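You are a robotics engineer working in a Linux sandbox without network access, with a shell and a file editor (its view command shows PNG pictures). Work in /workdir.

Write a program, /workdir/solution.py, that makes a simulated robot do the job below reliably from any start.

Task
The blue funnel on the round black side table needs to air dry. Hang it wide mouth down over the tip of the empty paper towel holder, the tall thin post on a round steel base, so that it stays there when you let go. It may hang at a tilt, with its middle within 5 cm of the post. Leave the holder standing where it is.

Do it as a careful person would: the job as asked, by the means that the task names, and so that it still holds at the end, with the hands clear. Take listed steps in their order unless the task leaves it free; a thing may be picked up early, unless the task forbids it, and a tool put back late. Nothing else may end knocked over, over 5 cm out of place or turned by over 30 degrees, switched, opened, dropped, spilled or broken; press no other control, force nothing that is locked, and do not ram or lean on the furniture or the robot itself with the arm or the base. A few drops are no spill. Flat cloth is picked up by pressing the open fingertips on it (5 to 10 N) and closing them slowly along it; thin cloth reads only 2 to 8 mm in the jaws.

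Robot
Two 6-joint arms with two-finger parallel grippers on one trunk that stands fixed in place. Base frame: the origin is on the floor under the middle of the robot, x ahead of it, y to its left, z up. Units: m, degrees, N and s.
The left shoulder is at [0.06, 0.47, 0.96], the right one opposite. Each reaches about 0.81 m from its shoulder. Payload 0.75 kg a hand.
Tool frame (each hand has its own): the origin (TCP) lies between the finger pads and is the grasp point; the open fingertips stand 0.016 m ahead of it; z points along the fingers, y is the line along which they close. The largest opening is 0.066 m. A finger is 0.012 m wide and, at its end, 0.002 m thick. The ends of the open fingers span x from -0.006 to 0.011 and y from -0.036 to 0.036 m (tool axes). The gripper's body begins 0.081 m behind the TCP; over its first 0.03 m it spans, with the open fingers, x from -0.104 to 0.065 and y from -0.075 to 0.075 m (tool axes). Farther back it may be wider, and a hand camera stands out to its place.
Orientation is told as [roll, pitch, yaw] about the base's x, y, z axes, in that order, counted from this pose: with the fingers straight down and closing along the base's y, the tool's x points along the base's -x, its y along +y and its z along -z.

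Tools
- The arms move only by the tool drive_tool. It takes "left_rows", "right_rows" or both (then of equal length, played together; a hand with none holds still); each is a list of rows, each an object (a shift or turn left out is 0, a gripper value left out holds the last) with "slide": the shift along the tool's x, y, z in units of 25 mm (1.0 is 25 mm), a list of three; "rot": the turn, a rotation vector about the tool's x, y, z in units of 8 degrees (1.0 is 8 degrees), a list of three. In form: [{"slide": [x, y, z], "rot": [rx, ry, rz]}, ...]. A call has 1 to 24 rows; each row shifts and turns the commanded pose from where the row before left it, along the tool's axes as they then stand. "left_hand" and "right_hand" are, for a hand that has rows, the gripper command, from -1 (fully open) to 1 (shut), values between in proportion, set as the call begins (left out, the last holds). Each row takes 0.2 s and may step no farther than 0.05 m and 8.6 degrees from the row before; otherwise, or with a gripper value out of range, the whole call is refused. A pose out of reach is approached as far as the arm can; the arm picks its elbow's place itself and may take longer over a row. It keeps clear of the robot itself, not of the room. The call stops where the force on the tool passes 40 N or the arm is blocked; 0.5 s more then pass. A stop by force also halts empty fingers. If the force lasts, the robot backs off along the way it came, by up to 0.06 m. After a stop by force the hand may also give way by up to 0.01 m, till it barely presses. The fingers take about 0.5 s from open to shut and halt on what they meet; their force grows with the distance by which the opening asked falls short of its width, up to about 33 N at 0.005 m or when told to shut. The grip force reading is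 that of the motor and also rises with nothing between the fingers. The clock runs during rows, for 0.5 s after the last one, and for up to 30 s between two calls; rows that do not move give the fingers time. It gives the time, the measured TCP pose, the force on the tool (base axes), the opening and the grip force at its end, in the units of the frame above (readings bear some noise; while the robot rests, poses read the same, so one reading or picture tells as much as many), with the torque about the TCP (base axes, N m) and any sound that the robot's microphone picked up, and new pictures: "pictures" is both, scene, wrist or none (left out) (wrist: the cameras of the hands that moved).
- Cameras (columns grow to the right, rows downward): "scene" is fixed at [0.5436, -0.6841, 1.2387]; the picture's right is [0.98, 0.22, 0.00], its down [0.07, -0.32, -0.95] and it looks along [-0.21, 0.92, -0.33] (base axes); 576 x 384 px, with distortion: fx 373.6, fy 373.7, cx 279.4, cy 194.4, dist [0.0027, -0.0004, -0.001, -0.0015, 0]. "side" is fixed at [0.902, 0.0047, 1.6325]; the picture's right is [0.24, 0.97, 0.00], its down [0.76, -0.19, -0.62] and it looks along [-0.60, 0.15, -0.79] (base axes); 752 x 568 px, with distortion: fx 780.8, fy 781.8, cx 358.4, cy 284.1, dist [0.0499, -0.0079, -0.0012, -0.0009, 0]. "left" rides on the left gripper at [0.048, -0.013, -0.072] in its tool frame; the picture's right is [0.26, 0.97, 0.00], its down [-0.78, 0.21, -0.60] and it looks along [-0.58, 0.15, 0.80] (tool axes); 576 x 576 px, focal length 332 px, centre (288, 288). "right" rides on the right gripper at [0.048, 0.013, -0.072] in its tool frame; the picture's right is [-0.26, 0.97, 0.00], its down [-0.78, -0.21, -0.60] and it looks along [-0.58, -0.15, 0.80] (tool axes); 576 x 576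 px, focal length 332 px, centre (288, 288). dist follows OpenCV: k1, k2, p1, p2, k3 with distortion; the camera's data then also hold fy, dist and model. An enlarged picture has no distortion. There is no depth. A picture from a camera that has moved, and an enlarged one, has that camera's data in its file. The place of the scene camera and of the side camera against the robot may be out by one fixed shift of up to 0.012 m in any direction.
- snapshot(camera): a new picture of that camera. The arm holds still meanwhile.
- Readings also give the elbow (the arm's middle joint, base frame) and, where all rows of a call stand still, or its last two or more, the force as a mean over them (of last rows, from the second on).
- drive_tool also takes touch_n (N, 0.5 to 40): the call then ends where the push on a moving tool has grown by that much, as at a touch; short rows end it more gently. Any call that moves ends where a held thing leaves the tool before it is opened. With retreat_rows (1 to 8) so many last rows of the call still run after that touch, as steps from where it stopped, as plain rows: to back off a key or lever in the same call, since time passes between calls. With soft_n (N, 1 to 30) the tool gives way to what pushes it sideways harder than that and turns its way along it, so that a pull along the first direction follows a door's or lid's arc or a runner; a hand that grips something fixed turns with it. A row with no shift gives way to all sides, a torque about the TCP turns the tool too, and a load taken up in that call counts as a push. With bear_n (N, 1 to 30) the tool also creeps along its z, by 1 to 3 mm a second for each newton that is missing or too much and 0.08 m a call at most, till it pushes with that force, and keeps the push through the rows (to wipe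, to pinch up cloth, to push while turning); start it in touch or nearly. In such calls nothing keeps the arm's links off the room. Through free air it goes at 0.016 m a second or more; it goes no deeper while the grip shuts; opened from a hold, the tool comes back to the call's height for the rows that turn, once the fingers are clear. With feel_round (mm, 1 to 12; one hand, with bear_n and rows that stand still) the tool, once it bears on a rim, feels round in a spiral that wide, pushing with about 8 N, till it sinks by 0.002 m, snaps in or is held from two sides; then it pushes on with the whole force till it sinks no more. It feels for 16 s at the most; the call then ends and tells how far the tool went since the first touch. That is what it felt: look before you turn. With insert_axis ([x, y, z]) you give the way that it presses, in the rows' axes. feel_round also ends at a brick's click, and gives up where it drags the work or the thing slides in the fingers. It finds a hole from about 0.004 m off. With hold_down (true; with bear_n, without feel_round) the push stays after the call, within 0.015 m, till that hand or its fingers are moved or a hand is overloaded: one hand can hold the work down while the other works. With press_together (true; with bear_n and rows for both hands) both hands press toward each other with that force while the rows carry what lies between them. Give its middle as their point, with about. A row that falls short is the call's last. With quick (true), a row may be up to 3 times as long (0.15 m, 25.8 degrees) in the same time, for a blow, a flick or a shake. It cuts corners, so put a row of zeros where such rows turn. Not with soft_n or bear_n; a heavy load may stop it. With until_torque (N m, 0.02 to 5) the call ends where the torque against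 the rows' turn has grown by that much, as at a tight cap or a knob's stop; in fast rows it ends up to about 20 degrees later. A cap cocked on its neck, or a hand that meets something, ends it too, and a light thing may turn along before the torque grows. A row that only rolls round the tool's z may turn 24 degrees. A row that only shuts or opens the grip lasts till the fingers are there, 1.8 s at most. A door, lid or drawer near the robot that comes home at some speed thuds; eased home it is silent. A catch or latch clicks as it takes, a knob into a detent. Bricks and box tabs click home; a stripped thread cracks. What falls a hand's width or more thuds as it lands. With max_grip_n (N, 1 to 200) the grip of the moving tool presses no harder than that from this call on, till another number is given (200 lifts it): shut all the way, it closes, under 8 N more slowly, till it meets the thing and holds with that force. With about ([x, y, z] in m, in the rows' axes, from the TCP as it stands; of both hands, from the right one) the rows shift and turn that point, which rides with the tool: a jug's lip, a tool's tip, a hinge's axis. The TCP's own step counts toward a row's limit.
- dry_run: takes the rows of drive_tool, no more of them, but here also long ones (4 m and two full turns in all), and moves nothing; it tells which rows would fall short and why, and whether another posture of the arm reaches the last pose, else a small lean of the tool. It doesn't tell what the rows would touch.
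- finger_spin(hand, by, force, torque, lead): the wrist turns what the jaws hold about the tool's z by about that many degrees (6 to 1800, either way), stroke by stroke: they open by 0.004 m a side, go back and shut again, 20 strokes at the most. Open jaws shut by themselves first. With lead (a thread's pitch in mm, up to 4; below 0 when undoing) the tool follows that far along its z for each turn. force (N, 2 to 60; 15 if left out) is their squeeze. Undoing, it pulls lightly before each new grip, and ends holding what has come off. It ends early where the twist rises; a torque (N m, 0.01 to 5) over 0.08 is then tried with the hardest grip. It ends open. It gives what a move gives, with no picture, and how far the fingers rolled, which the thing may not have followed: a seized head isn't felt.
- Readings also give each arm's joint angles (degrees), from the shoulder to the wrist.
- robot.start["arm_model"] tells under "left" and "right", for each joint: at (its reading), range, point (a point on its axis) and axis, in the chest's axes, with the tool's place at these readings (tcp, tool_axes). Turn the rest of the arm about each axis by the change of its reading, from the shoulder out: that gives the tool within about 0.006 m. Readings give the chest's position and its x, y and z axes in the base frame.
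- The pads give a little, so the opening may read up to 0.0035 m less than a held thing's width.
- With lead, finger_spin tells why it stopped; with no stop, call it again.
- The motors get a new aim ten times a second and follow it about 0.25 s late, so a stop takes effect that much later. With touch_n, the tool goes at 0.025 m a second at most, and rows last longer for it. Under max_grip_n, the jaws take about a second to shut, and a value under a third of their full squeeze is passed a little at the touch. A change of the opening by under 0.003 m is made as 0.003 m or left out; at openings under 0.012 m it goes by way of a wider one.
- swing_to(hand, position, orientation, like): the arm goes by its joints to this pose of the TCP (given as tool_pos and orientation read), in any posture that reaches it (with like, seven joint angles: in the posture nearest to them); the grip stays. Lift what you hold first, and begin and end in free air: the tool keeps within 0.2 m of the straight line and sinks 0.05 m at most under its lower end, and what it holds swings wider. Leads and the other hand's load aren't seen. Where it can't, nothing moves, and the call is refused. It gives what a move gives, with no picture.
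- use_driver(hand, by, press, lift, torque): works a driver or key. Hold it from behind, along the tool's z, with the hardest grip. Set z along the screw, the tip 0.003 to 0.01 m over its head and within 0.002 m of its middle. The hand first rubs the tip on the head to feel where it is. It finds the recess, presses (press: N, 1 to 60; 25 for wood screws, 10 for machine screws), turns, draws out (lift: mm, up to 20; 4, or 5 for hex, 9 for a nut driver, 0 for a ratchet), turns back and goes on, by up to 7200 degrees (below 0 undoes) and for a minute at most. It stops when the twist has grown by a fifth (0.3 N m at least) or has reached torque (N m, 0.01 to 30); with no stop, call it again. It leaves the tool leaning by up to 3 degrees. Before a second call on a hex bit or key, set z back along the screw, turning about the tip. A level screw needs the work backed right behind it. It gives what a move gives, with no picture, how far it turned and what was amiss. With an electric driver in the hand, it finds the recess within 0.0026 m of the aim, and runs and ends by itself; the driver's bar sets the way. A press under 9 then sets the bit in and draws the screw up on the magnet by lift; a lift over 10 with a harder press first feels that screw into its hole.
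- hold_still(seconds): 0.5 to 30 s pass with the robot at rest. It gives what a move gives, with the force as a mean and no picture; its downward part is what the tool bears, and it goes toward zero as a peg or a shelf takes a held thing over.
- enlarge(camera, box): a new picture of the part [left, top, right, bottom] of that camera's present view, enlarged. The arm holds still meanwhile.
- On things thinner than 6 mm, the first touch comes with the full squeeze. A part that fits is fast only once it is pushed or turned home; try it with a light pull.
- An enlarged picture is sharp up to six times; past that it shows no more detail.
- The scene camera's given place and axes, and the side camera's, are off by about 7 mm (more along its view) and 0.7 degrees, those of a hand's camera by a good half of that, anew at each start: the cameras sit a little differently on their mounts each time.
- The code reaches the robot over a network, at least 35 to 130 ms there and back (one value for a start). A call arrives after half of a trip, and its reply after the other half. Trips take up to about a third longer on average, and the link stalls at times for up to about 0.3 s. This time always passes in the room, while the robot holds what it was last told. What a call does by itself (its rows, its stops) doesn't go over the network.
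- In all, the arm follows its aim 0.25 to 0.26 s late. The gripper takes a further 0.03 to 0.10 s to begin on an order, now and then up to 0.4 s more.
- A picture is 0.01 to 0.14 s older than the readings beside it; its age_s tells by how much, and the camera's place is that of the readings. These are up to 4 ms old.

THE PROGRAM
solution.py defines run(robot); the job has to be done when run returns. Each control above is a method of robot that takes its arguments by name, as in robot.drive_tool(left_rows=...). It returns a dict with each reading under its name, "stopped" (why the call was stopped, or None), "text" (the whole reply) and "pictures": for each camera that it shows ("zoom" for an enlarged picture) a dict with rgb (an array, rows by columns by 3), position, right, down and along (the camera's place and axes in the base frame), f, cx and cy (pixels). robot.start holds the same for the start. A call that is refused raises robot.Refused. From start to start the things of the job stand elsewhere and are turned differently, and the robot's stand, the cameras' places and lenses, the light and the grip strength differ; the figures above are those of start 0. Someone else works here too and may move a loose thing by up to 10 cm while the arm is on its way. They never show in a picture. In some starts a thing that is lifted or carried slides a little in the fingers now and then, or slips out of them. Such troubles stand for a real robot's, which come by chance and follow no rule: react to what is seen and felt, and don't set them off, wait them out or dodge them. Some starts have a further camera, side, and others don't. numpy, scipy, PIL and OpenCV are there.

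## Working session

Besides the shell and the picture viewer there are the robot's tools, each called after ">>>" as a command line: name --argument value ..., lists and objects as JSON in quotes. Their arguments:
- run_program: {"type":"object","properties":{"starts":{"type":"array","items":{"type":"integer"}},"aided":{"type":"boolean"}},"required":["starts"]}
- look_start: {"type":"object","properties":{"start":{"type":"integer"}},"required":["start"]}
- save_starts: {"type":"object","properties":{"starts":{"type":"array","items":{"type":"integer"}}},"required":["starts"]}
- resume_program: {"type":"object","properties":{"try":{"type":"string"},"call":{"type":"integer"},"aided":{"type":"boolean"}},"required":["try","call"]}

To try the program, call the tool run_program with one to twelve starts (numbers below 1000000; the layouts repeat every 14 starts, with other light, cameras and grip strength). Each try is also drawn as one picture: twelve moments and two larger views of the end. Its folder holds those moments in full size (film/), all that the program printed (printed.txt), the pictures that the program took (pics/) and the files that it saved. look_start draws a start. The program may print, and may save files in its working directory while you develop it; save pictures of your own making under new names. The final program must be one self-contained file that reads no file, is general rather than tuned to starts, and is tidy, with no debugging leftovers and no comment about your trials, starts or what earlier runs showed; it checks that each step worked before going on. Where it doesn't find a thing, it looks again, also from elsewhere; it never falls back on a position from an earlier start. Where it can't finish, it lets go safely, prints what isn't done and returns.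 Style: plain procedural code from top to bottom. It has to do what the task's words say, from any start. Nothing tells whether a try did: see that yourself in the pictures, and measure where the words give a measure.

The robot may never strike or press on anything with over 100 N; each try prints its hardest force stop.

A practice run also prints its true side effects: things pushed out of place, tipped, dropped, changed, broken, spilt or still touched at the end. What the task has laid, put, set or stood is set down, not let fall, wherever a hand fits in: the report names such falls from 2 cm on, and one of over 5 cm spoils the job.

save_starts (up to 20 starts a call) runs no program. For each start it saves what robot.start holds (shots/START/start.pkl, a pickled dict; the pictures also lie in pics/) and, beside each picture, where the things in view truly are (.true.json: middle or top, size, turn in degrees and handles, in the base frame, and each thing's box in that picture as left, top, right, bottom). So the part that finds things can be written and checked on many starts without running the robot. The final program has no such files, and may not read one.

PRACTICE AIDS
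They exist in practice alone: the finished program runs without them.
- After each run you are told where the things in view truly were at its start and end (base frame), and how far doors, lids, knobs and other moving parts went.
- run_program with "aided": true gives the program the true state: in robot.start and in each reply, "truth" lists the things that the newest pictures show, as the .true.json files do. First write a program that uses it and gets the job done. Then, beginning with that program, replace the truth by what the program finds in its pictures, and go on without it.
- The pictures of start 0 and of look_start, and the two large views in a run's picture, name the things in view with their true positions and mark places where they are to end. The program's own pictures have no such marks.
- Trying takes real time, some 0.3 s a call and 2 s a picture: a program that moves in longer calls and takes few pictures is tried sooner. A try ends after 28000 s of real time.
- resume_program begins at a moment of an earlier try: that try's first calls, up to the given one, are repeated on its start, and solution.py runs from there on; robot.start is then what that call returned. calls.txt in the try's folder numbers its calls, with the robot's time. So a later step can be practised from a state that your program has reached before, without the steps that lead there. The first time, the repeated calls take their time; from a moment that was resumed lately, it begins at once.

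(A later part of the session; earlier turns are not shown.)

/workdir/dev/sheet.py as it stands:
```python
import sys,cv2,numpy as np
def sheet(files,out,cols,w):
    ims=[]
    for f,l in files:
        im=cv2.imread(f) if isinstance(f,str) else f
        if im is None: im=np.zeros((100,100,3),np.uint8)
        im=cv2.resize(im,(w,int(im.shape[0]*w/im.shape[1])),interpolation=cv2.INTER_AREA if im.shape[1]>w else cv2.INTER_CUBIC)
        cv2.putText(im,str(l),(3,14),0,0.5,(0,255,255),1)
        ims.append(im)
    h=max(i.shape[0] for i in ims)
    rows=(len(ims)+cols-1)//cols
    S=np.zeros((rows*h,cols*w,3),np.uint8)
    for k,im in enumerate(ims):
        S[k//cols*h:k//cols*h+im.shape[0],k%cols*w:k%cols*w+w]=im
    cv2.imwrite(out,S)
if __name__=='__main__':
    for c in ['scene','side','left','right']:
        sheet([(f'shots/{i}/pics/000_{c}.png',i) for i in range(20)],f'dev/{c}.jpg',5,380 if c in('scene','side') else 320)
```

View /workdir/dev/scene.jpg

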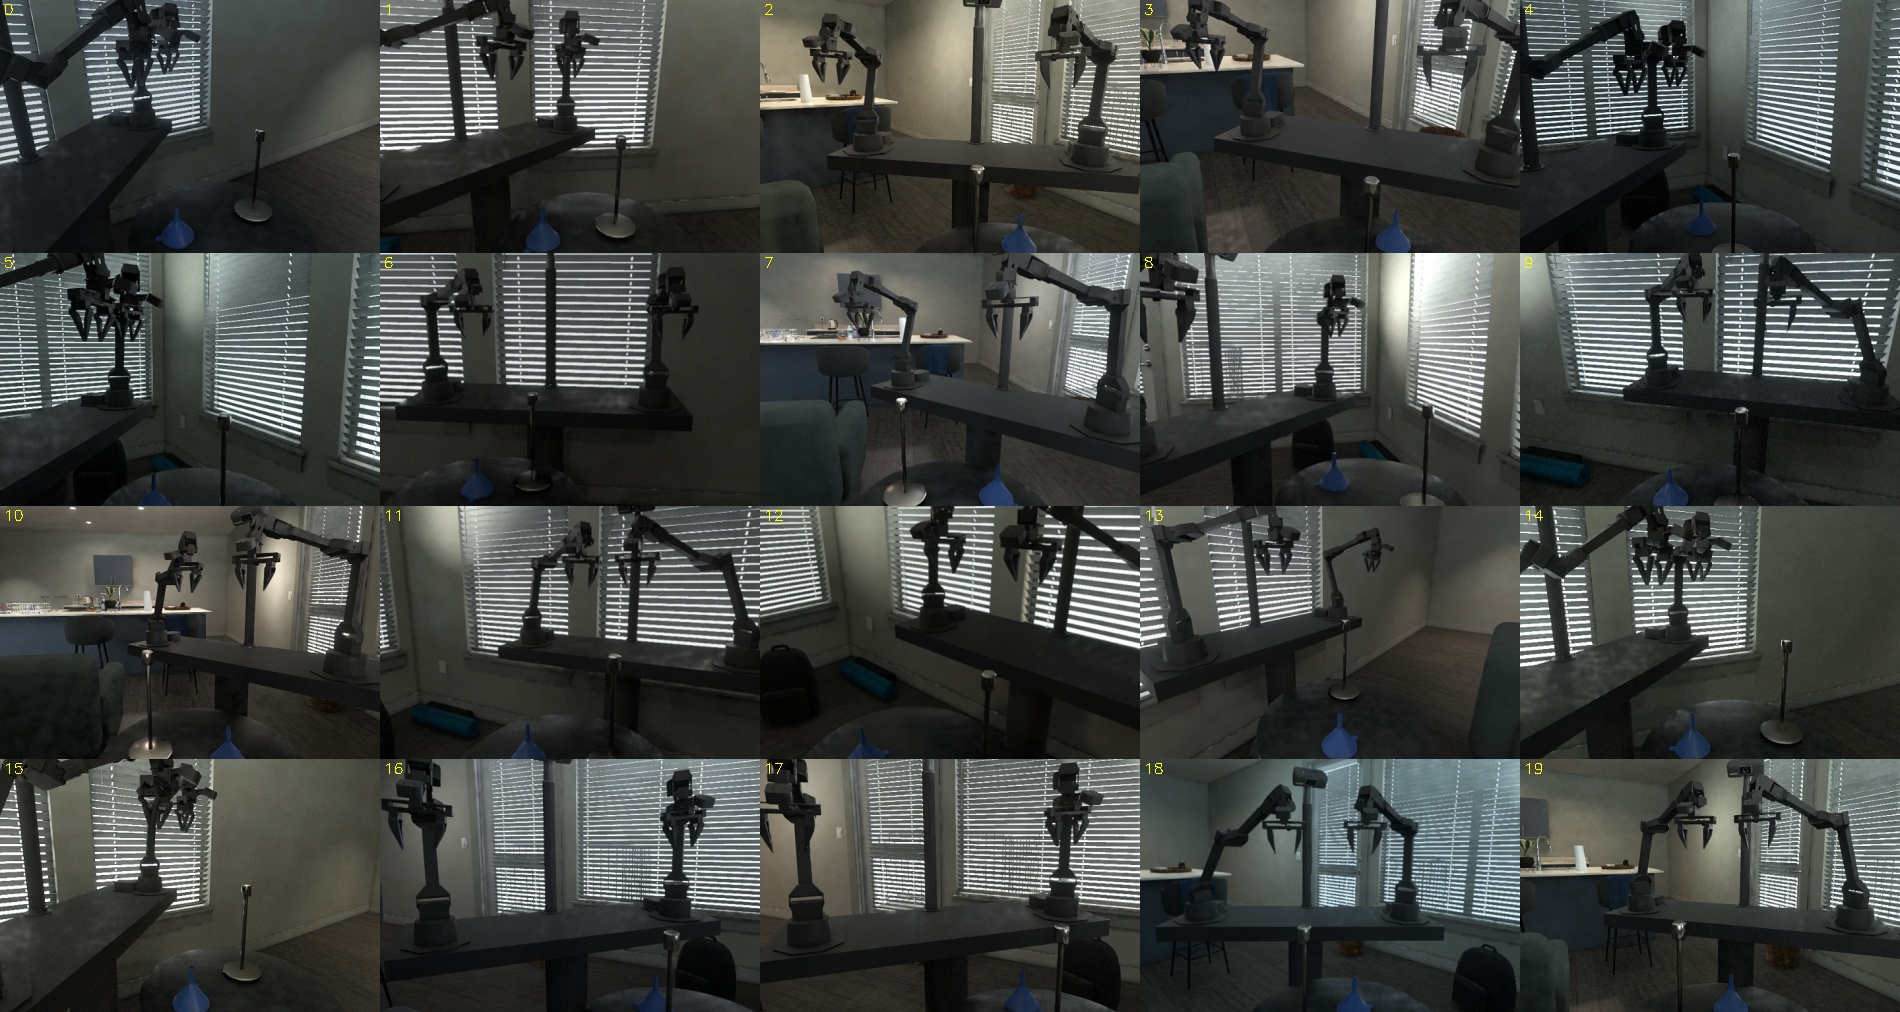

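View /workdir/dev/side.jpg

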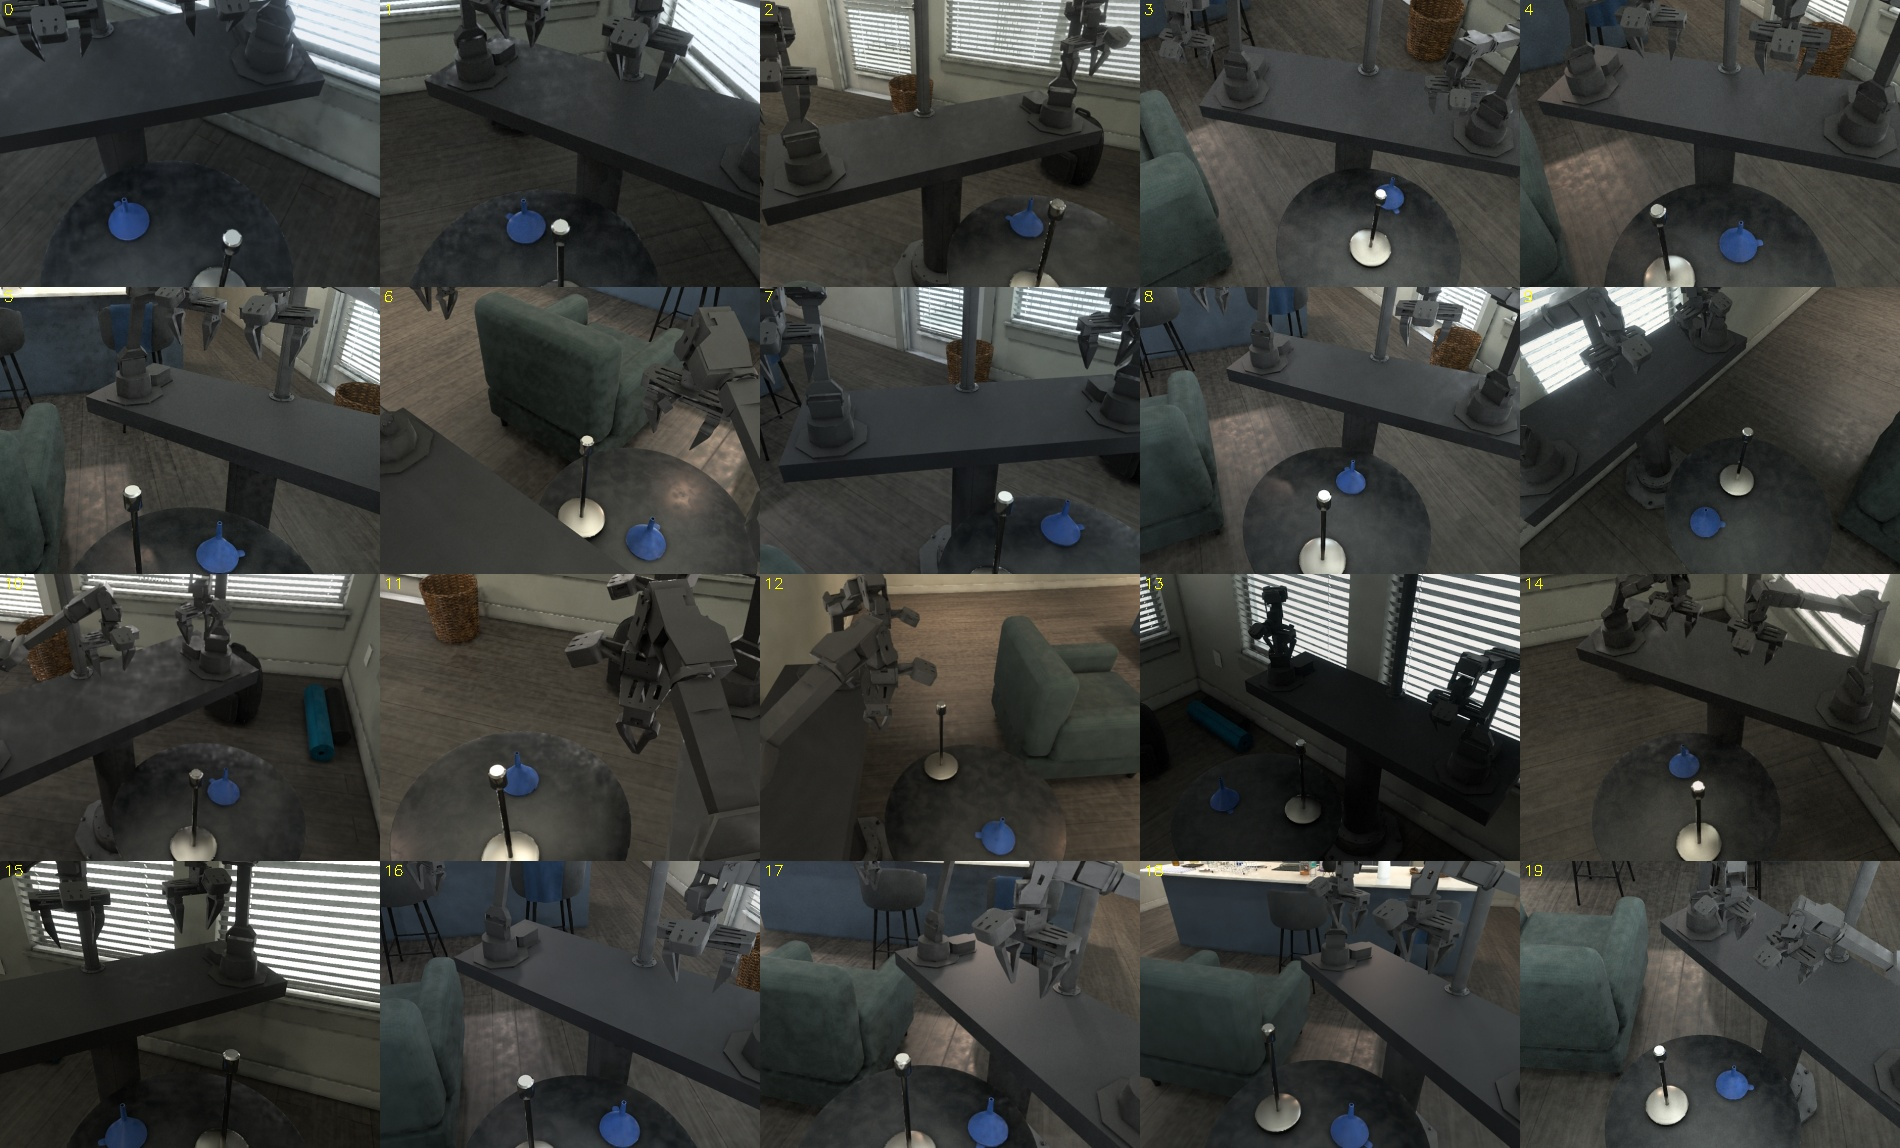

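View /workdir/dev/left.jpg

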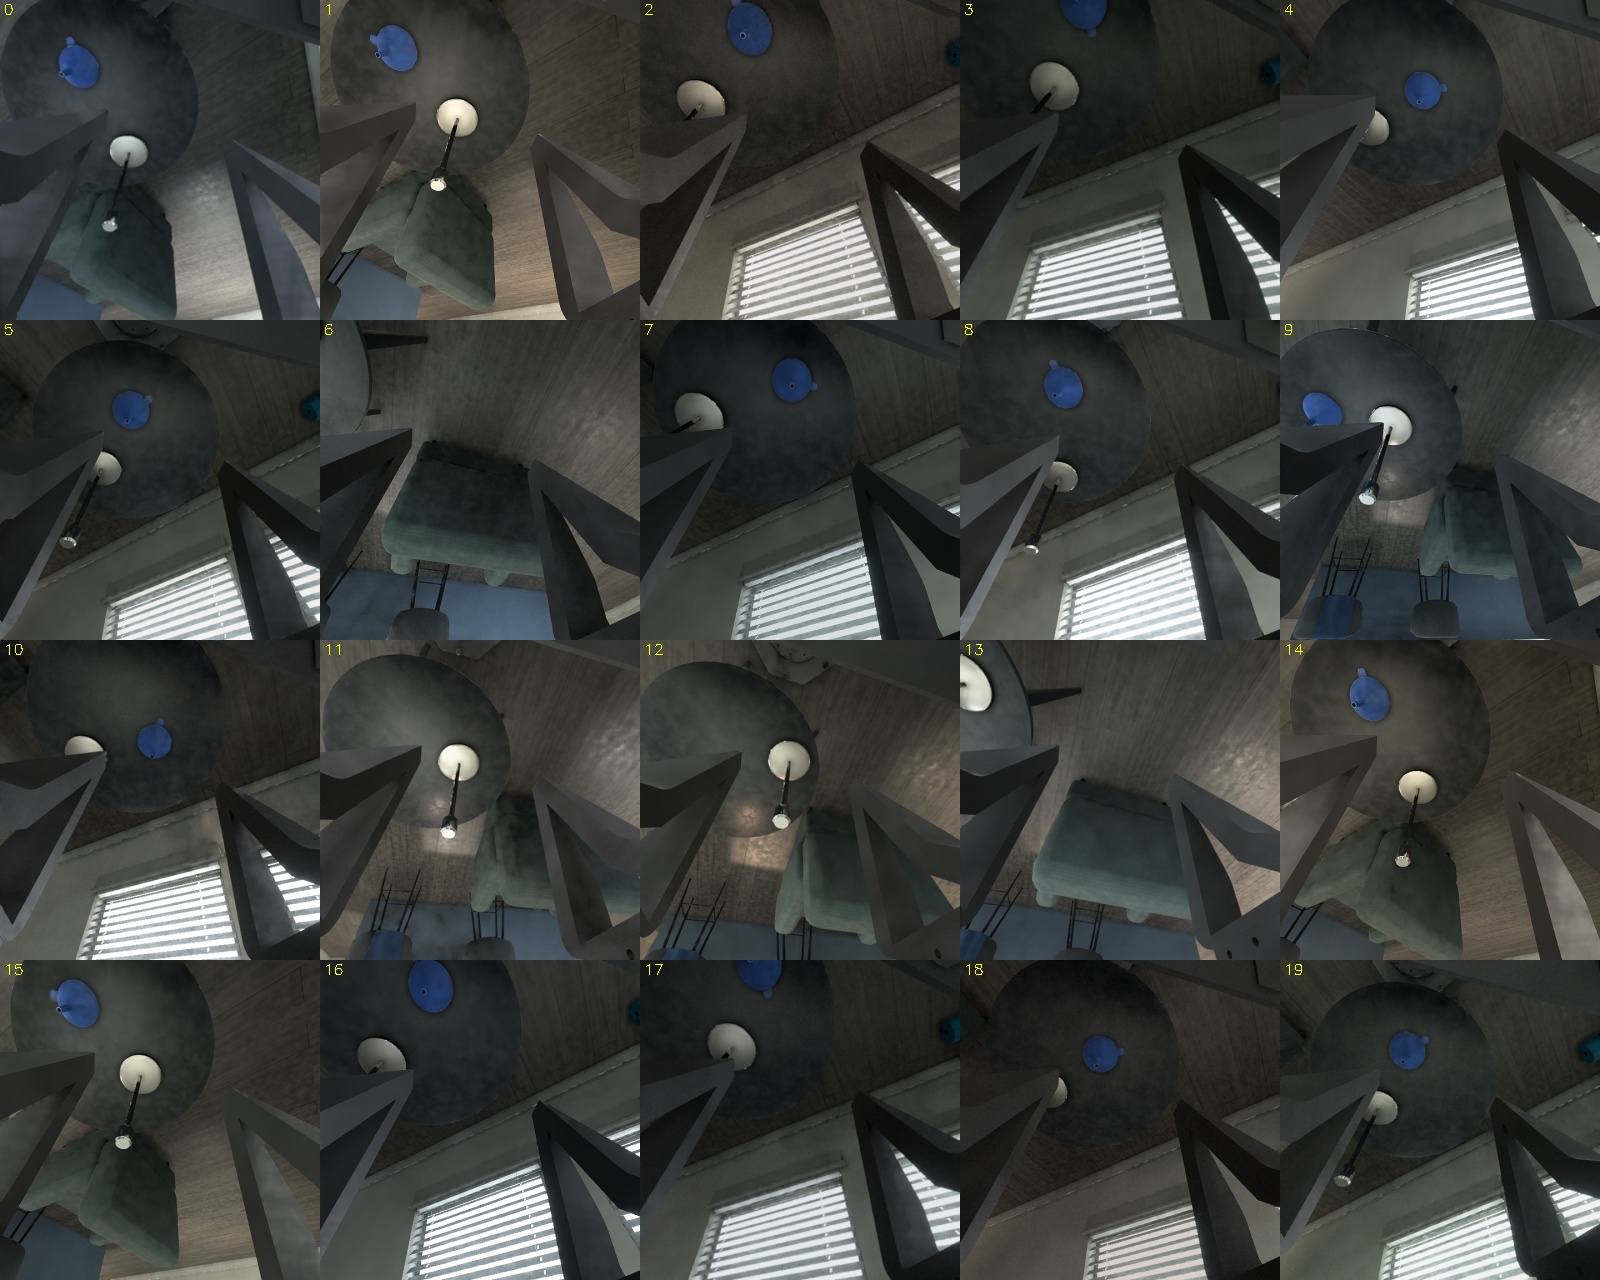

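```bash
cd /workdir; cat > dev/truth.py <<'E'
import json,glob,pickle,numpy as np
def truth(i):
    T={}
    for f in glob.glob(f'/workdir/shots/{i}/pics/*.true.json'):
        for t in json.load(open(f))['things']: T[t['name']]=t
    return T
def start(i): return pickle.load(open(f'/workdir/shots/{i}/start.pkl','rb'))
E
python3 -c "
import sys; sys.path.insert(0,'dev')
from truth import *
for i in range(40):
    s=start(i);T=truth(i);p=s['pictures']
    print(i,T['funnel']['centre'],T['paper towel holder']['centre'],p['scene']['position'].round(2),p['scene']['f'],p['scene']['rgb'].shape[:2],p['side']['position'].round(2),p['side']['f'],p['side']['rgb'].shape[:2],p['side'].get('model'),p['left']['f'],p['left']['rgb'].shape[0]) if i%3==0 else None
print(set(start(i)['pictures'][c].get('model') for i in range(40) for c in start(i)['pictures']))
print(np.round([start(i)['pictures']['scene']['dist'] for i in range(0,40,5)],3))
print(np.round([start(i)['pictures']['side']['dist'] for i in range(0,40,5)],3))
"
cat > solution.py <<'E'
import numpy as np, pickle
def run(robot):
    print(robot.start['truth'])
    for cam in ['side','scene']:
        for t in robot.start['truth'] if isinstance(robot.start['truth'],list) else []:
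            pass
    r=robot.enlarge(camera='side',box=[195,375,315,495]); print(r['text']); print({k:v for k,v in r['pictures']['zoom'].items() if k!='rgb'}, r['pictures']['zoom']['rgb'].shape)
    robot.enlarge(camera='scene',box=[220,295,310,384])
    robot.enlarge(camera='scene',box=[350,170,440,260])
    robot.enlarge(camera='scene',box=[340,270,430,360])
    robot.enlarge(camera='side',box=[400,440,520,560])
    robot.enlarge(camera='left',box=[150,340,250,440])
    r=robot.enlarge(camera='right',box=[290,60,400,170]); print(r['text']); print({k:v for k,v in r['pictures']['zoom'].items() if k!='rgb'})
    r=robot.enlarge(camera='scene',box=[160,30,290,160])
    r=robot.drive_tool(left_rows=[{'slide':[0,0,1]}]*2,pictures='wrist'); print(r['text']); print(list(r))
    r=robot.dry_run(left_rows=[{'slide':[-20,0,0]}]); print(r)
    r=robot.snapshot(camera='left'); print(list(r))
E
```

```text
0 [0.357, -0.023, 0.662] [0.625, 0.167, 0.776] [ 0.54 -0.68  1.24] 373.6 (384, 576) [0.9  0.   1.63] 780.8 (568, 752) radial 331.7 576
3 [0.263, 0.192, 0.662] [0.487, 0.152, 0.776] [1.12 0.29 1.29] 460.3 (384, 576) [1.15 0.15 1.91] 780.8 (568, 752) radial 331.7 576
6 [0.41, -0.19, 0.662] [0.338, 0.002, 0.776] [1.51 0.21 1.28] 528.6 (384, 576) [-0.19 -0.36  1.6 ] 724.0 (568, 752) radial 331.7 576
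9 [0.559, -0.21, 0.662] [0.546, 0.003, 0.776] [1.19 0.07 1.24] 388.5 (384, 576) [ 0.74 -0.49  1.62] 511.6 (568, 752) radial 331.7 576
12 [0.618, -0.214, 0.662] [0.461, 0.1, 0.776] [1.04 0.47 1.32] 478.0 (384, 576) [ 0.39 -0.66  1.57] 558.5 (568, 752) radial 331.7 576
15 [0.376, -0.079, 0.662] [0.539, 0.143, 0.776] [ 0.47 -0.75  1.1 ] 366.5 (384, 576) [ 1.   -0.19  1.45] 689.8 (568, 752) radial 331.7 576
18 [0.398, 0.186, 0.662] [0.565, 0.012, 0.776] [1.17 0.03 1.13] 370.5 (384, 576) [0.75 0.61 1.41] 579.0 (568, 752) radial 331.7 576
21 [0.311, 0.21, 0.662] [0.487, -0.056, 0.776] [ 1.08 -0.34  1.25] 450.0 (384, 576) [0.78 0.38 1.57] 596.3 (568, 752) radial 331.7 576
24 [0.437, 0.215, 0.662] [0.565, -0.006, 0.776] [ 1.17 -0.12  1.14] 375.5 (384, 576) [0.87 0.12 1.62] 667.0 (568, 752) radial 331.7 576
27 [0.599, -0.24, 0.662] [0.425, 0.024, 0.776] [0.95 0.48 1.29] 458.8 (384, 576) [ 1.09 -0.25  1.48] 509.0 (568, 752) radial 331.7 576
30 [0.309, 0.195, 0.662] [0.55, 0.071, 0.776] [0.83 0.65 1.25] 389.4 (384, 576) [ 0.86 -0.38  1.62] 623.1 (568, 752) radial 331.7 576
33 [0.368, 0.067, 0.662] [0.599, -0.026, 0.776] [ 1.1  -0.3   1.26] 440.1 (384, 576) [1.27 0.19 1.73] 780.8 (568, 752) radial 331.7 576
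36 [0.364, 0.073, 0.662] [0.699, 0.1, 0.776] [1.25 0.01 1.24] 440.7 (384, 576) [ 0.86 -0.53  1.39] 750.3 (568, 752) radial 331.7 576
39 [0.614, -0.151, 0.662] [0.532, 0.082, 0.776] [ 0.61 -0.78  1.29] 355.0 (384, 576) [ 1.08 -0.22  1.52] 547.5 (568, 752) radial 331.7 576
{None, 'radial'}
[[ 0.003 -0.    -0.001 -0.002  0.   ]
 [ 0.003 -0.    -0.001 -0.002  0.   ]
 [ 0.003 -0.    -0.001 -0.002  0.   ]
 [ 0.003 -0.    -0.001 -0.002  0.   ]
 [ 0.003 -0.    -0.001 -0.002  0.   ]
 [ 0.003 -0.    -0.001 -0.002  0.   ]
 [ 0.003 -0.    -0.001 -0.002  0.   ]
 [ 0.003 -0.    -0.001 -0.002  0.   ]]
[[ 0.05  -0.008 -0.001 -0.001  0.   ]
 [ 0.05  -0.008 -0.001 -0.001  0.   ]
 [ 0.05  -0.008 -0.001 -0.001  0.   ]
 [ 0.05  -0.008 -0.001 -0.001  0.   ]
 [ 0.05  -0.008 -0.001 -0.001  0.   ]
 [ 0.05  -0.008 -0.001 -0.001  0.   ]
 [ 0.05  -0.008 -0.001 -0.001  0.   ]
 [ 0.05  -0.008 -0.001 -0.001  0.   ]]
```

>>> run_program --starts '[0]' --aided true

```text
start 0: the program ran to its end; ended at 2 s after 11 calls; force stops 0; side effects: none; picture: runs/003_start0/film.png
truly, at the start (base frame, m): funnel middle [0.357, -0.023, 0.662], turned -159.0 degrees; paper towel holder middle [0.625, 0.167, 0.776], turned -107.0 degrees
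truly, at the end (base frame, m): funnel middle [0.357, -0.023, 0.662], turned -159.0 degrees; paper towel holder middle [0.625, 0.167, 0.776], turned -107.0 degrees
0.6, 0.953]}]
4.75 times; it has an f, cx and cy of its own
{'position': array([0.902 , 0.0047, 1.6325]), 'right': array([0.2407, 0.9706, 0.    ]), 'down': array([ 0.7637, -0.1894, -0.6172]), 'along': array([-0.5991,  0.1486, -0.7868]), 'f': 3706.9, 'cx': 865.0, 'cy': -430.1, 'age_s': 0.112} (567, 752, 3)
5.24 times; it has an f, cx and cy of its own
{'position': array([ 0.2338, -0.06  ,  1.2212]), 'right': array([ 0.2534,  0.9672, -0.0134]), 'down': array([ 0.7807, -0.1963,  0.5934]), 'along': array([ 0.5714, -0.1608, -0.8048]), 'f': 1736.7, 'cx': -10.5, 'cy': 1193.9, 'age_s': 0.113}
time_s: 1.5
left_tool_pos: [0.2845, 0.2114, 1.0976]
left_orientation: [1.1, 1.0, 0.0]
left_force: [10.8, -11.9, 8.6]
left_ft_torque: [0.28, 0.19, 0.05]
left_width: 0.066
left_gripper_force: 0.0
left_joint angles: [49.0, -1.9, 0.0, 85.1, 0.1, 98.3, 48.9]
left_elbow: [0.0931, 0.4318, 1.2619]
right_tool_pos: [0.281, -0.0729, 1.148]
right_orientation: [-0.7, 0.5, 0.1]
right_force: [7.2, 12.0, 9.8]
right_ft_torque: [-0.28, 0.23, 0.05]
right_width: 0.066
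right_gripper_force: 0.1
right_joint angles: [60.9, 30.4, 0.0, 27.6, 0.1, 122.9, 60.8]
right_elbow: [0.1591, -0.293, 1.1889]
left joints allow a turn about the tool's z of: [220.0, -120.0]
chest position: [-0.0001, -0.0001, 0.9602]
chest axes: [[1.0, 0.0, 0.0], [0.0, 1.0, 0.0], [0.0, 0.0, 1.0]]
['stopped', 'text', 'time_s', 'left_tool_pos', 'left_orientation', 'left_force', 'left_ft_torque', 'left_width', 'left_gripper_force', 'left_joint angles', 'left_elbow', 'right_tool_pos', 'right_orientation', 'right_force', 'right_ft_torque', 'right_width', 'right_gripper_force', 'right_joint angles', 'right_elbow', "left joints allow a turn about the tool's z of", 'chest position', 'chest axes', 'truth', 'pictures']
{'stopped': None, 'text': 'left hand would fall short: row 1 (row 1: joint 5 at its end (1 is at the shoulder); short by 0.293 m and 0.0 degrees; no clear posture reaches the last pose from here)', 'left hand would fall short': 'row 1 (row 1: joint 5 at its end (1 is at the shoulder); short by 0.293 m and 0.0 degrees; no clear posture reaches the last pose from here)', 'truth': [{'name': 'funnel', 'centre': [0.357, -0.023, 0.662], 'size': [0.135, 0.115, 0.125], 'yaw': -159.0, 'tilt': 0, 'foot_top_z': [0.6, 0.725]}, {'name': 'paper towel holder', 'centre': [0.625, 0.167, 0.776], 'size': [0.146, 0.146, 0.353], 'yaw': -107.0, 'tilt': 0, 'foot_top_z': [0.6, 0.953]}], 'pictures': {}}
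['stopped', 'text', 'taken', 'truth', 'pictures']
```

```bash
cd /workdir; ls -R runs | head -60; cat runs/003_start0/calls.txt; python3 -c "
import sys,glob; sys.path.insert(0,'dev')
from sheet import *
fs=sorted(glob.glob('runs/003_start0/pics/*zoom*.png'))
sheet([(f,f[-14:]) for f in fs],'dev/a.jpg',4,480)"
```

```text
runs:
003_start0

runs/003_start0:
calls.txt
film
film.png
pics
printed.txt
solution.py

runs/003_start0/film:
00_0s.png
01_0s.png
02_0s.png
03_0s.png
04_0s.png
05_0s.png
06_2s.png
07_2s.png
08_2s.png
09_2s.png
10_2s.png
11_2s.png

runs/003_start0/pics:
000_left.json
000_left.png
000_right.json
000_right.png
000_scene.json
000_scene.png
000_side.json
000_side.png
001_zoom.json
001_zoom.png
002_zoom.json
002_zoom.png
003_zoom.json
003_zoom.png
004_zoom.json
004_zoom.png
005_zoom.json
005_zoom.png
006_zoom.json
006_zoom.png
007_zoom.json
007_zoom.png
008_zoom.json
008_zoom.png
009_left.json
009_left.png
011_left.json
011_left.png
1 0.1 s enlarge
2 0.2 s enlarge
3 0.2 s enlarge
4 0.3 s enlarge
5 0.3 s enlarge
6 0.4 s enlarge
7 0.5 s enlarge
8 0.5 s enlarge
9 1.5 s drive_tool
10 1.6 s dry_run
11 1.6 s snapshot
```

View /workdir/dev/a.jpg

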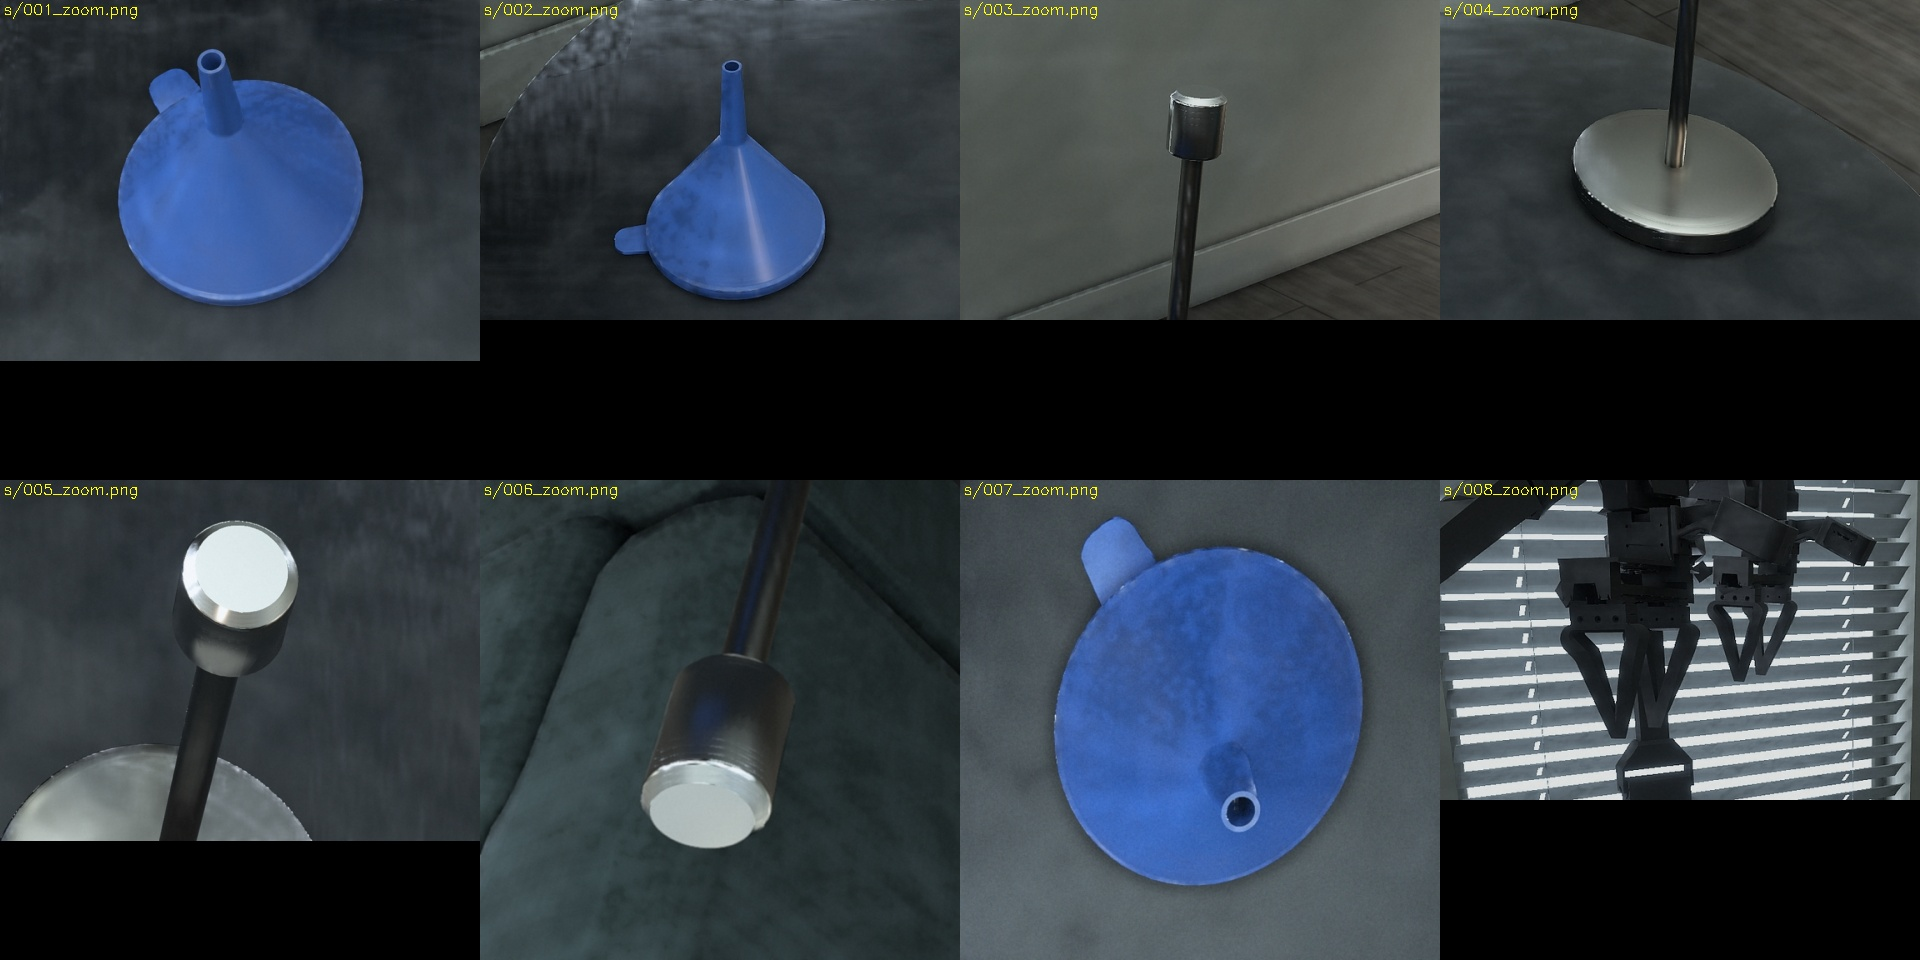

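```bash
cd /workdir; cat runs/003_start0/pics/001_zoom.json; echo; cat > dev/geo0.py <<'E'
import json,cv2,numpy as np
from scipy.optimize import least_squares
def load(f):
    p={k:(np.array(v) if isinstance(v,list) else v) for k,v in json.load(open(f[:-4]+'.json')).items()}
    p['rgb']=cv2.imread(f)[...,::-1].copy(); return p
def rays(p,uv):
    d=p['along']+np.outer((uv[:,0]-p['cx'])/p['f'],p['right'])+np.outer((uv[:,1]-p['cy'])/p['f'],p['down'])
    return d/np.linalg.norm(d,axis=1)[:,None]
def sil(p,uv,pos,prof):
    d=rays(p,uv); hs=np.unique(np.r_[np.linspace(0,prof[-1,1],300),prof[:,1]])
    r=np.interp(hs,prof[:,1],prof[:,0])
    t=(pos[2]+hs[None]-p['position'][2])/d[:,2:3]
    x=p['position'][0]+t*d[:,0:1]-pos[0]; y=p['position'][1]+t*d[:,1:2]-pos[1]
    return (np.hypot(x,y)-r).min(1)
if __name__=='__main__':
    V=[]
    for n in (1,2,7):
        p=load(f'runs/003_start0/pics/00{n}_zoom.png'); im=cv2.GaussianBlur(p['rgb'].astype(np.float32),(0,0),.8)
        b=im[...,2]-im[...,0]
        m=(b>40).astype(np.uint8)
        c=max(cv2.findContours(m,0,1)[0],key=len)[::3,0]+.5
        V.append((p,c))
    def res(x):
        prof=np.array([[.0575,0],[.0575,x[0]],[x[1],x[2]],[x[3],x[4]]])
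        return np.concatenate([sil(p,c,x[5+3*i:8+3*i],prof) for i,(p,c) in enumerate(V[:2])])*1000
    x0=np.r_[.008,.008,.075,.006,.125,[.366,-.02,.6]*2]
    s=least_squares(res,x0,loss='cauchy',f_scale=.4,x_scale=.01); print(s.x.round(4),np.median(abs(s.fun)))
E
python3 dev/geo0.py
python3 -c "
import sys; sys.path.insert(0,'dev')
from truth import *
s=start(0); P=np.array(s['arm_model']['left']['point']); t=np.array(s['arm_model']['left']['tcp'])
print(np.linalg.norm(P[3]-P[1]),np.linalg.norm(P[5]-P[3]),np.linalg.norm(t-P[5]))
for i in range(14):
    T=truth(i); f=np.array(T['funnel']['centre']); h=np.array(T['paper towel holder']['centre'])
    out=[]
    for sy in (.47,-.47):
        df=np.hypot(f[0]-.06,f[1]-sy); dh=np.hypot(h[0]-.06,h[1]-sy)
        ok=[th for th in range(0,95,5) if np.hypot(df-.2*np.sin(np.radians(th)),.70+.2*np.cos(np.radians(th))-.96)<.585 and np.hypot(dh-.2*np.sin(np.radians(th)),1.09+.2*np.cos(np.radians(th))-.96)<.585]
        out.append((round(df,3),round(dh,3),(ok[0],ok[-1]) if ok else None))
    print(i,*[f'{a} {b} {c}' for a,b,c in out],round(np.hypot(*(f-h)[:2]),3),sep=' | ')
"
```

```text
{"position": [0.902, 0.0047, 1.6325], "right": [0.2407, 0.9706, 0.0], "down": [0.7637, -0.1894, -0.6172], "along": [-0.5991, 0.1486, -0.7868], "f": 3706.9, "cx": 865.0, "cy": -430.1, "age_s": 0.112}
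[ 0.0055  0.0083  0.0702  0.0062  0.1229  0.3633 -0.0135  0.6128  0.3686
 -0.0166  0.6026] 0.16637335187250774
0.30583592006172194 0.30004139714379413 0.19971281881742095
0 | 0.576 0.641 (45, 90) | 0.537 0.851 None | 0.329
1 | 0.633 0.58 (30, 90) | 0.503 0.778 None | 0.275
2 | 0.371 0.632 (40, 90) | 0.71 0.73 (70, 90) | 0.271
3 | 0.344 0.532 (15, 90) | 0.692 0.754 (80, 90) | 0.228
4 | 0.441 0.682 (55, 90) | 0.738 0.698 (65, 75) | 0.241
5 | 0.507 0.732 (70, 90) | 0.619 0.698 (60, 90) | 0.249
6 | 0.747 0.544 None | 0.448 0.548 (20, 90) | 0.205
7 | 0.361 0.677 (50, 90) | 0.725 0.595 (55, 85) | 0.319
8 | 0.5 0.738 (75, 90) | 0.622 0.856 None | 0.336
9 | 0.843 0.674 None | 0.563 0.678 (55, 90) | 0.213
10 | 0.455 0.694 (55, 90) | 0.782 0.686 None | 0.255
11 | 0.833 0.611 None | 0.639 0.726 (70, 90) | 0.248
12 | 0.883 0.546 None | 0.614 0.697 (60, 90) | 0.351
13 | 0.891 0.576 None | 0.586 0.614 (35, 90) | 0.316
```

```bash
cd /workdir; cat > dev/geo1.py <<'E'
import sys; sys.path.insert(0,'dev')
from geo0 import *
from sheet import sheet
def proj(p,X):
    d=X-p['position']; z=d@p['along']
    return np.stack([p['cx']+p['f']*(d@p['right'])/z,p['cy']+p['f']*(d@p['down'])/z],-1)
a=np.linspace(0,2*np.pi,90)
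prof=[(.073,0),(.073,.014),(.068,.019),(.0072,.019),(.0072,.313),(.0175,.313),(.0175,.349),(.0138,.353)]
ims=[]
for n,ref,uv,box in [(3,.353,None,(220,80,360,220)),(4,.019,None,(130,110,430,320)),(5,.353,None,(230,30,530,330)),(6,.353,None,(140,170,420,450))]:
    p=load(f'runs/003_start0/pics/00{n}_zoom.png'); g=cv2.cvtColor(p['rgb'],cv2.COLOR_RGB2GRAY)
    uv={3:(287.5,115),4:(282.5,205),5:(378.5,139.5),6:(267.5,403)}[n]
    d=rays(p,np.array([uv]))[0]; tr=np.array([.625,.167,.6+ref]); X=p['position']+d*np.linalg.norm(tr-p['position'])
    print(n,(X-tr).round(4))
    k=3
    im=cv2.resize((255*(p['rgb'][box[1]:box[3],box[0]:box[2],::-1]/255)**.6).astype(np.uint8),None,fx=k,fy=k,interpolation=cv2.INTER_CUBIC)
    for r,h in prof:
        for q in (proj(p,X+np.stack([r*np.cos(a),r*np.sin(a),0*a+h-ref],1))-box[:2])*k: cv2.circle(im,tuple(int(v) for v in q),1,(0,0,255),-1)
    ims.append((im,n))
sheet(ims,'dev/a.jpg',2,640)
E
python3 dev/geo1.py
```

```text
3 [-0.0005  0.0001  0.0001]
4 [0.0041 0.0005 0.0012]
5 [-0.0039  0.0049  0.0028]
6 [0.0119 0.0189 0.0162]
```

View /workdir/dev/a.jpg

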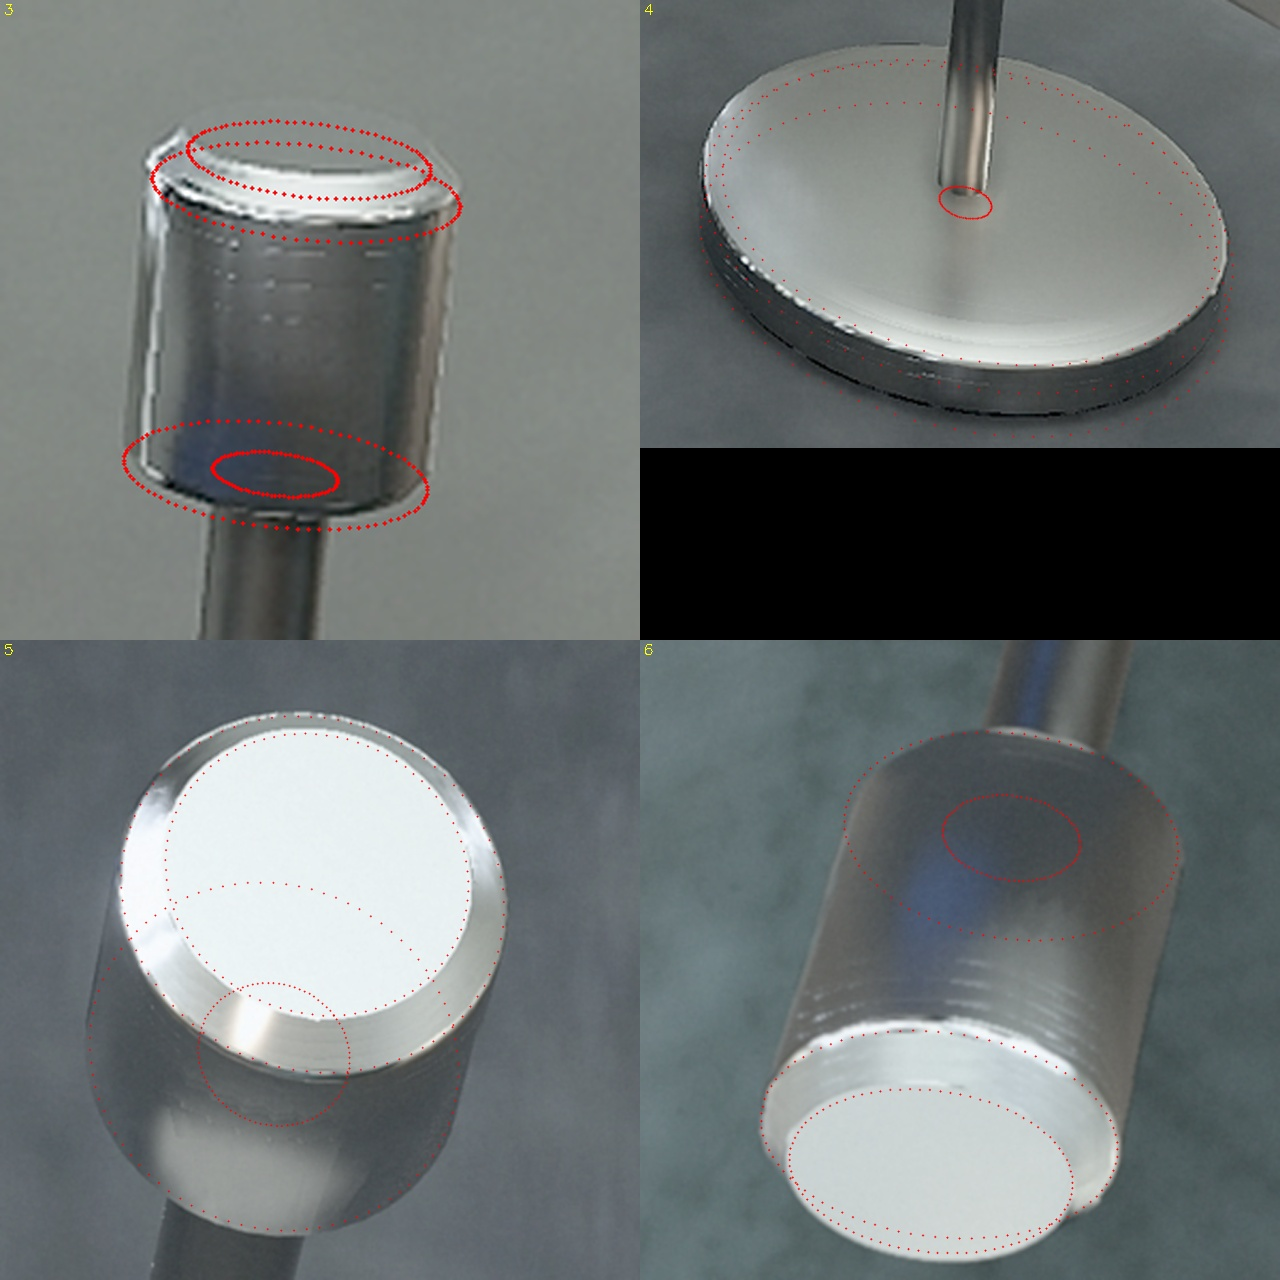

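```bash
cd /workdir; cat > solution.py <<'E'
import numpy as np, pickle
from scipy.spatial.transform import Rotation as Rot
np.set_printoptions(precision=4,suppress=True)
DOWN=np.diag([-1.,1,-1])
UP=np.array([0,0,1.])
S={}
def pose(h):
    r=S['r']; return np.array(r[h+'_tool_pos']), Rot.from_euler('xyz',r[h+'_orientation'],degrees=True).as_matrix()@DOWN
def aim(yaw,tilt):
    return Rot.from_euler('yz',[-tilt,yaw],degrees=True).as_matrix()@DOWN
def rows(p0,R0,p1,R1,step=.03,turn=6):
    w=Rot.from_matrix(R0.T@R1).as_rotvec()
    n=int(max(1,np.ceil(np.linalg.norm(p1-p0)/step),np.ceil(np.degrees(np.linalg.norm(w))/turn)))
    return [{'slide':((R0@Rot.from_rotvec(w*i/n).as_matrix()).T@(p1-p0)/n/.025).tolist(),'rot':(np.degrees(w)/n/8).tolist()} for i in range(n)]
def move(robot,h,p,R,step=.03,**k):
    rs=rows(*pose(h),p,R,step)
    for i in range(0,len(rs),24):
        S['r']=r=robot.drive_tool(**{h+'_rows':rs[i:i+24]},**k)
    q,Q=pose(h)
    print(h,'err mm',((q-p)*1000).round(1),'deg',np.degrees(Rot.from_matrix(Q@R.T).as_rotvec()).round(1),r['stopped'],r[h+'_joint angles'],r[h+'_force'],r[h+'_width'],r[h+'_gripper_force'])
    return r
def run(robot):
    S['r']=robot.start
    T={t['name']:t for t in robot.start['truth']}
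    f=np.array(T['funnel']['centre']); y=np.radians(T['funnel']['yaw']); f-=.01*np.array([np.cos(y),np.sin(y),0]); f[2]=.6
    k=np.array(T['paper towel holder']['centre']); k[2]=.953
    h,o='left','right'; sh=np.array([.06,.47,.96]); so=sh*[1,-1,1]
    yaw=lambda p,s:np.degrees(np.arctan2(p[1]-s[1],p[0]-s[0]))
    # watcher
    u=(k-so)*[1,1,0]; u/=np.linalg.norm(u)
    move(robot,o,k-.30*u+[0,0,.05],aim(yaw(k,so),15),pictures='wrist')
    for i in range(3):
        S['r']=robot.drive_tool(right_rows=[{}]); print(pose(o)[0])
    move(robot,o,k-.40*u+[0,0,.1],aim(yaw(k,so),15),pictures='wrist')
    th=55
    R=aim(yaw(f,sh),th); g=f+.1*UP; z=R[:,2]*[1,1,0]; z/=np.linalg.norm(z)
    move(robot,h,g-.1*z+.3*UP,aim(yaw(f,sh),20),pictures='wrist')
    move(robot,h,g-.1*z+.05*UP,R,pictures='wrist')
    move(robot,h,g-.04*z+.01*UP,R,pictures='wrist')
    for i in range(3): move(robot,h,g,R)
    robot.snapshot(camera=h)
    r=move(robot,h,g,R,left_hand=1,pictures='both')
    print(r['truth'])
    move(robot,h,g+.05*UP,R,pictures='wrist')
    r=move(robot,h,g+.41*UP,R,pictures='both'); print(r['truth'])
    move(robot,o,k-.28*u+[0,0,.02],aim(yaw(k,so),25),pictures='wrist')
    R=aim(yaw(k,sh),th)
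    move(robot,h,k+.15*UP,R)
    r=move(robot,h,k+.14*UP,R,pictures='both');print(r['truth'])
    robot.snapshot(camera=o)
    for d in ([.003,0,0],[.003,0,0],[0,.003,0],[0,.003,0],[-.003,0,0],[-.003,0,0],[0,-.003,0],[0,-.003,0]):
        p,Q=pose(h); move(robot,h,p+d,Q)
    r=robot.snapshot(camera='side'); t=[t for t in r['truth'] if t['name']=='funnel'][0]; print(t)
    c=np.array(t['centre']); y=np.radians(t['yaw']); c-=.01*np.array([np.cos(y),np.sin(y),0])
    p,Q=pose(h); tgt=p+k+.012*UP-c
    move(robot,h,tgt+.03*UP,Q,step=.01)
    r=move(robot,h,tgt,Q,step=.01,pictures='both'); print(r['truth'])
    robot.snapshot(camera=o)
    p,Q=pose(h)
    r=move(robot,h,p,Q,left_hand=-1,pictures='both'); print(r['truth'])
    r=move(robot,h,p-.1*Q[:,2],Q,step=.015,pictures='both'); print(r['truth'])
    robot.snapshot(camera=o)
E
```

```text
(no output)
```

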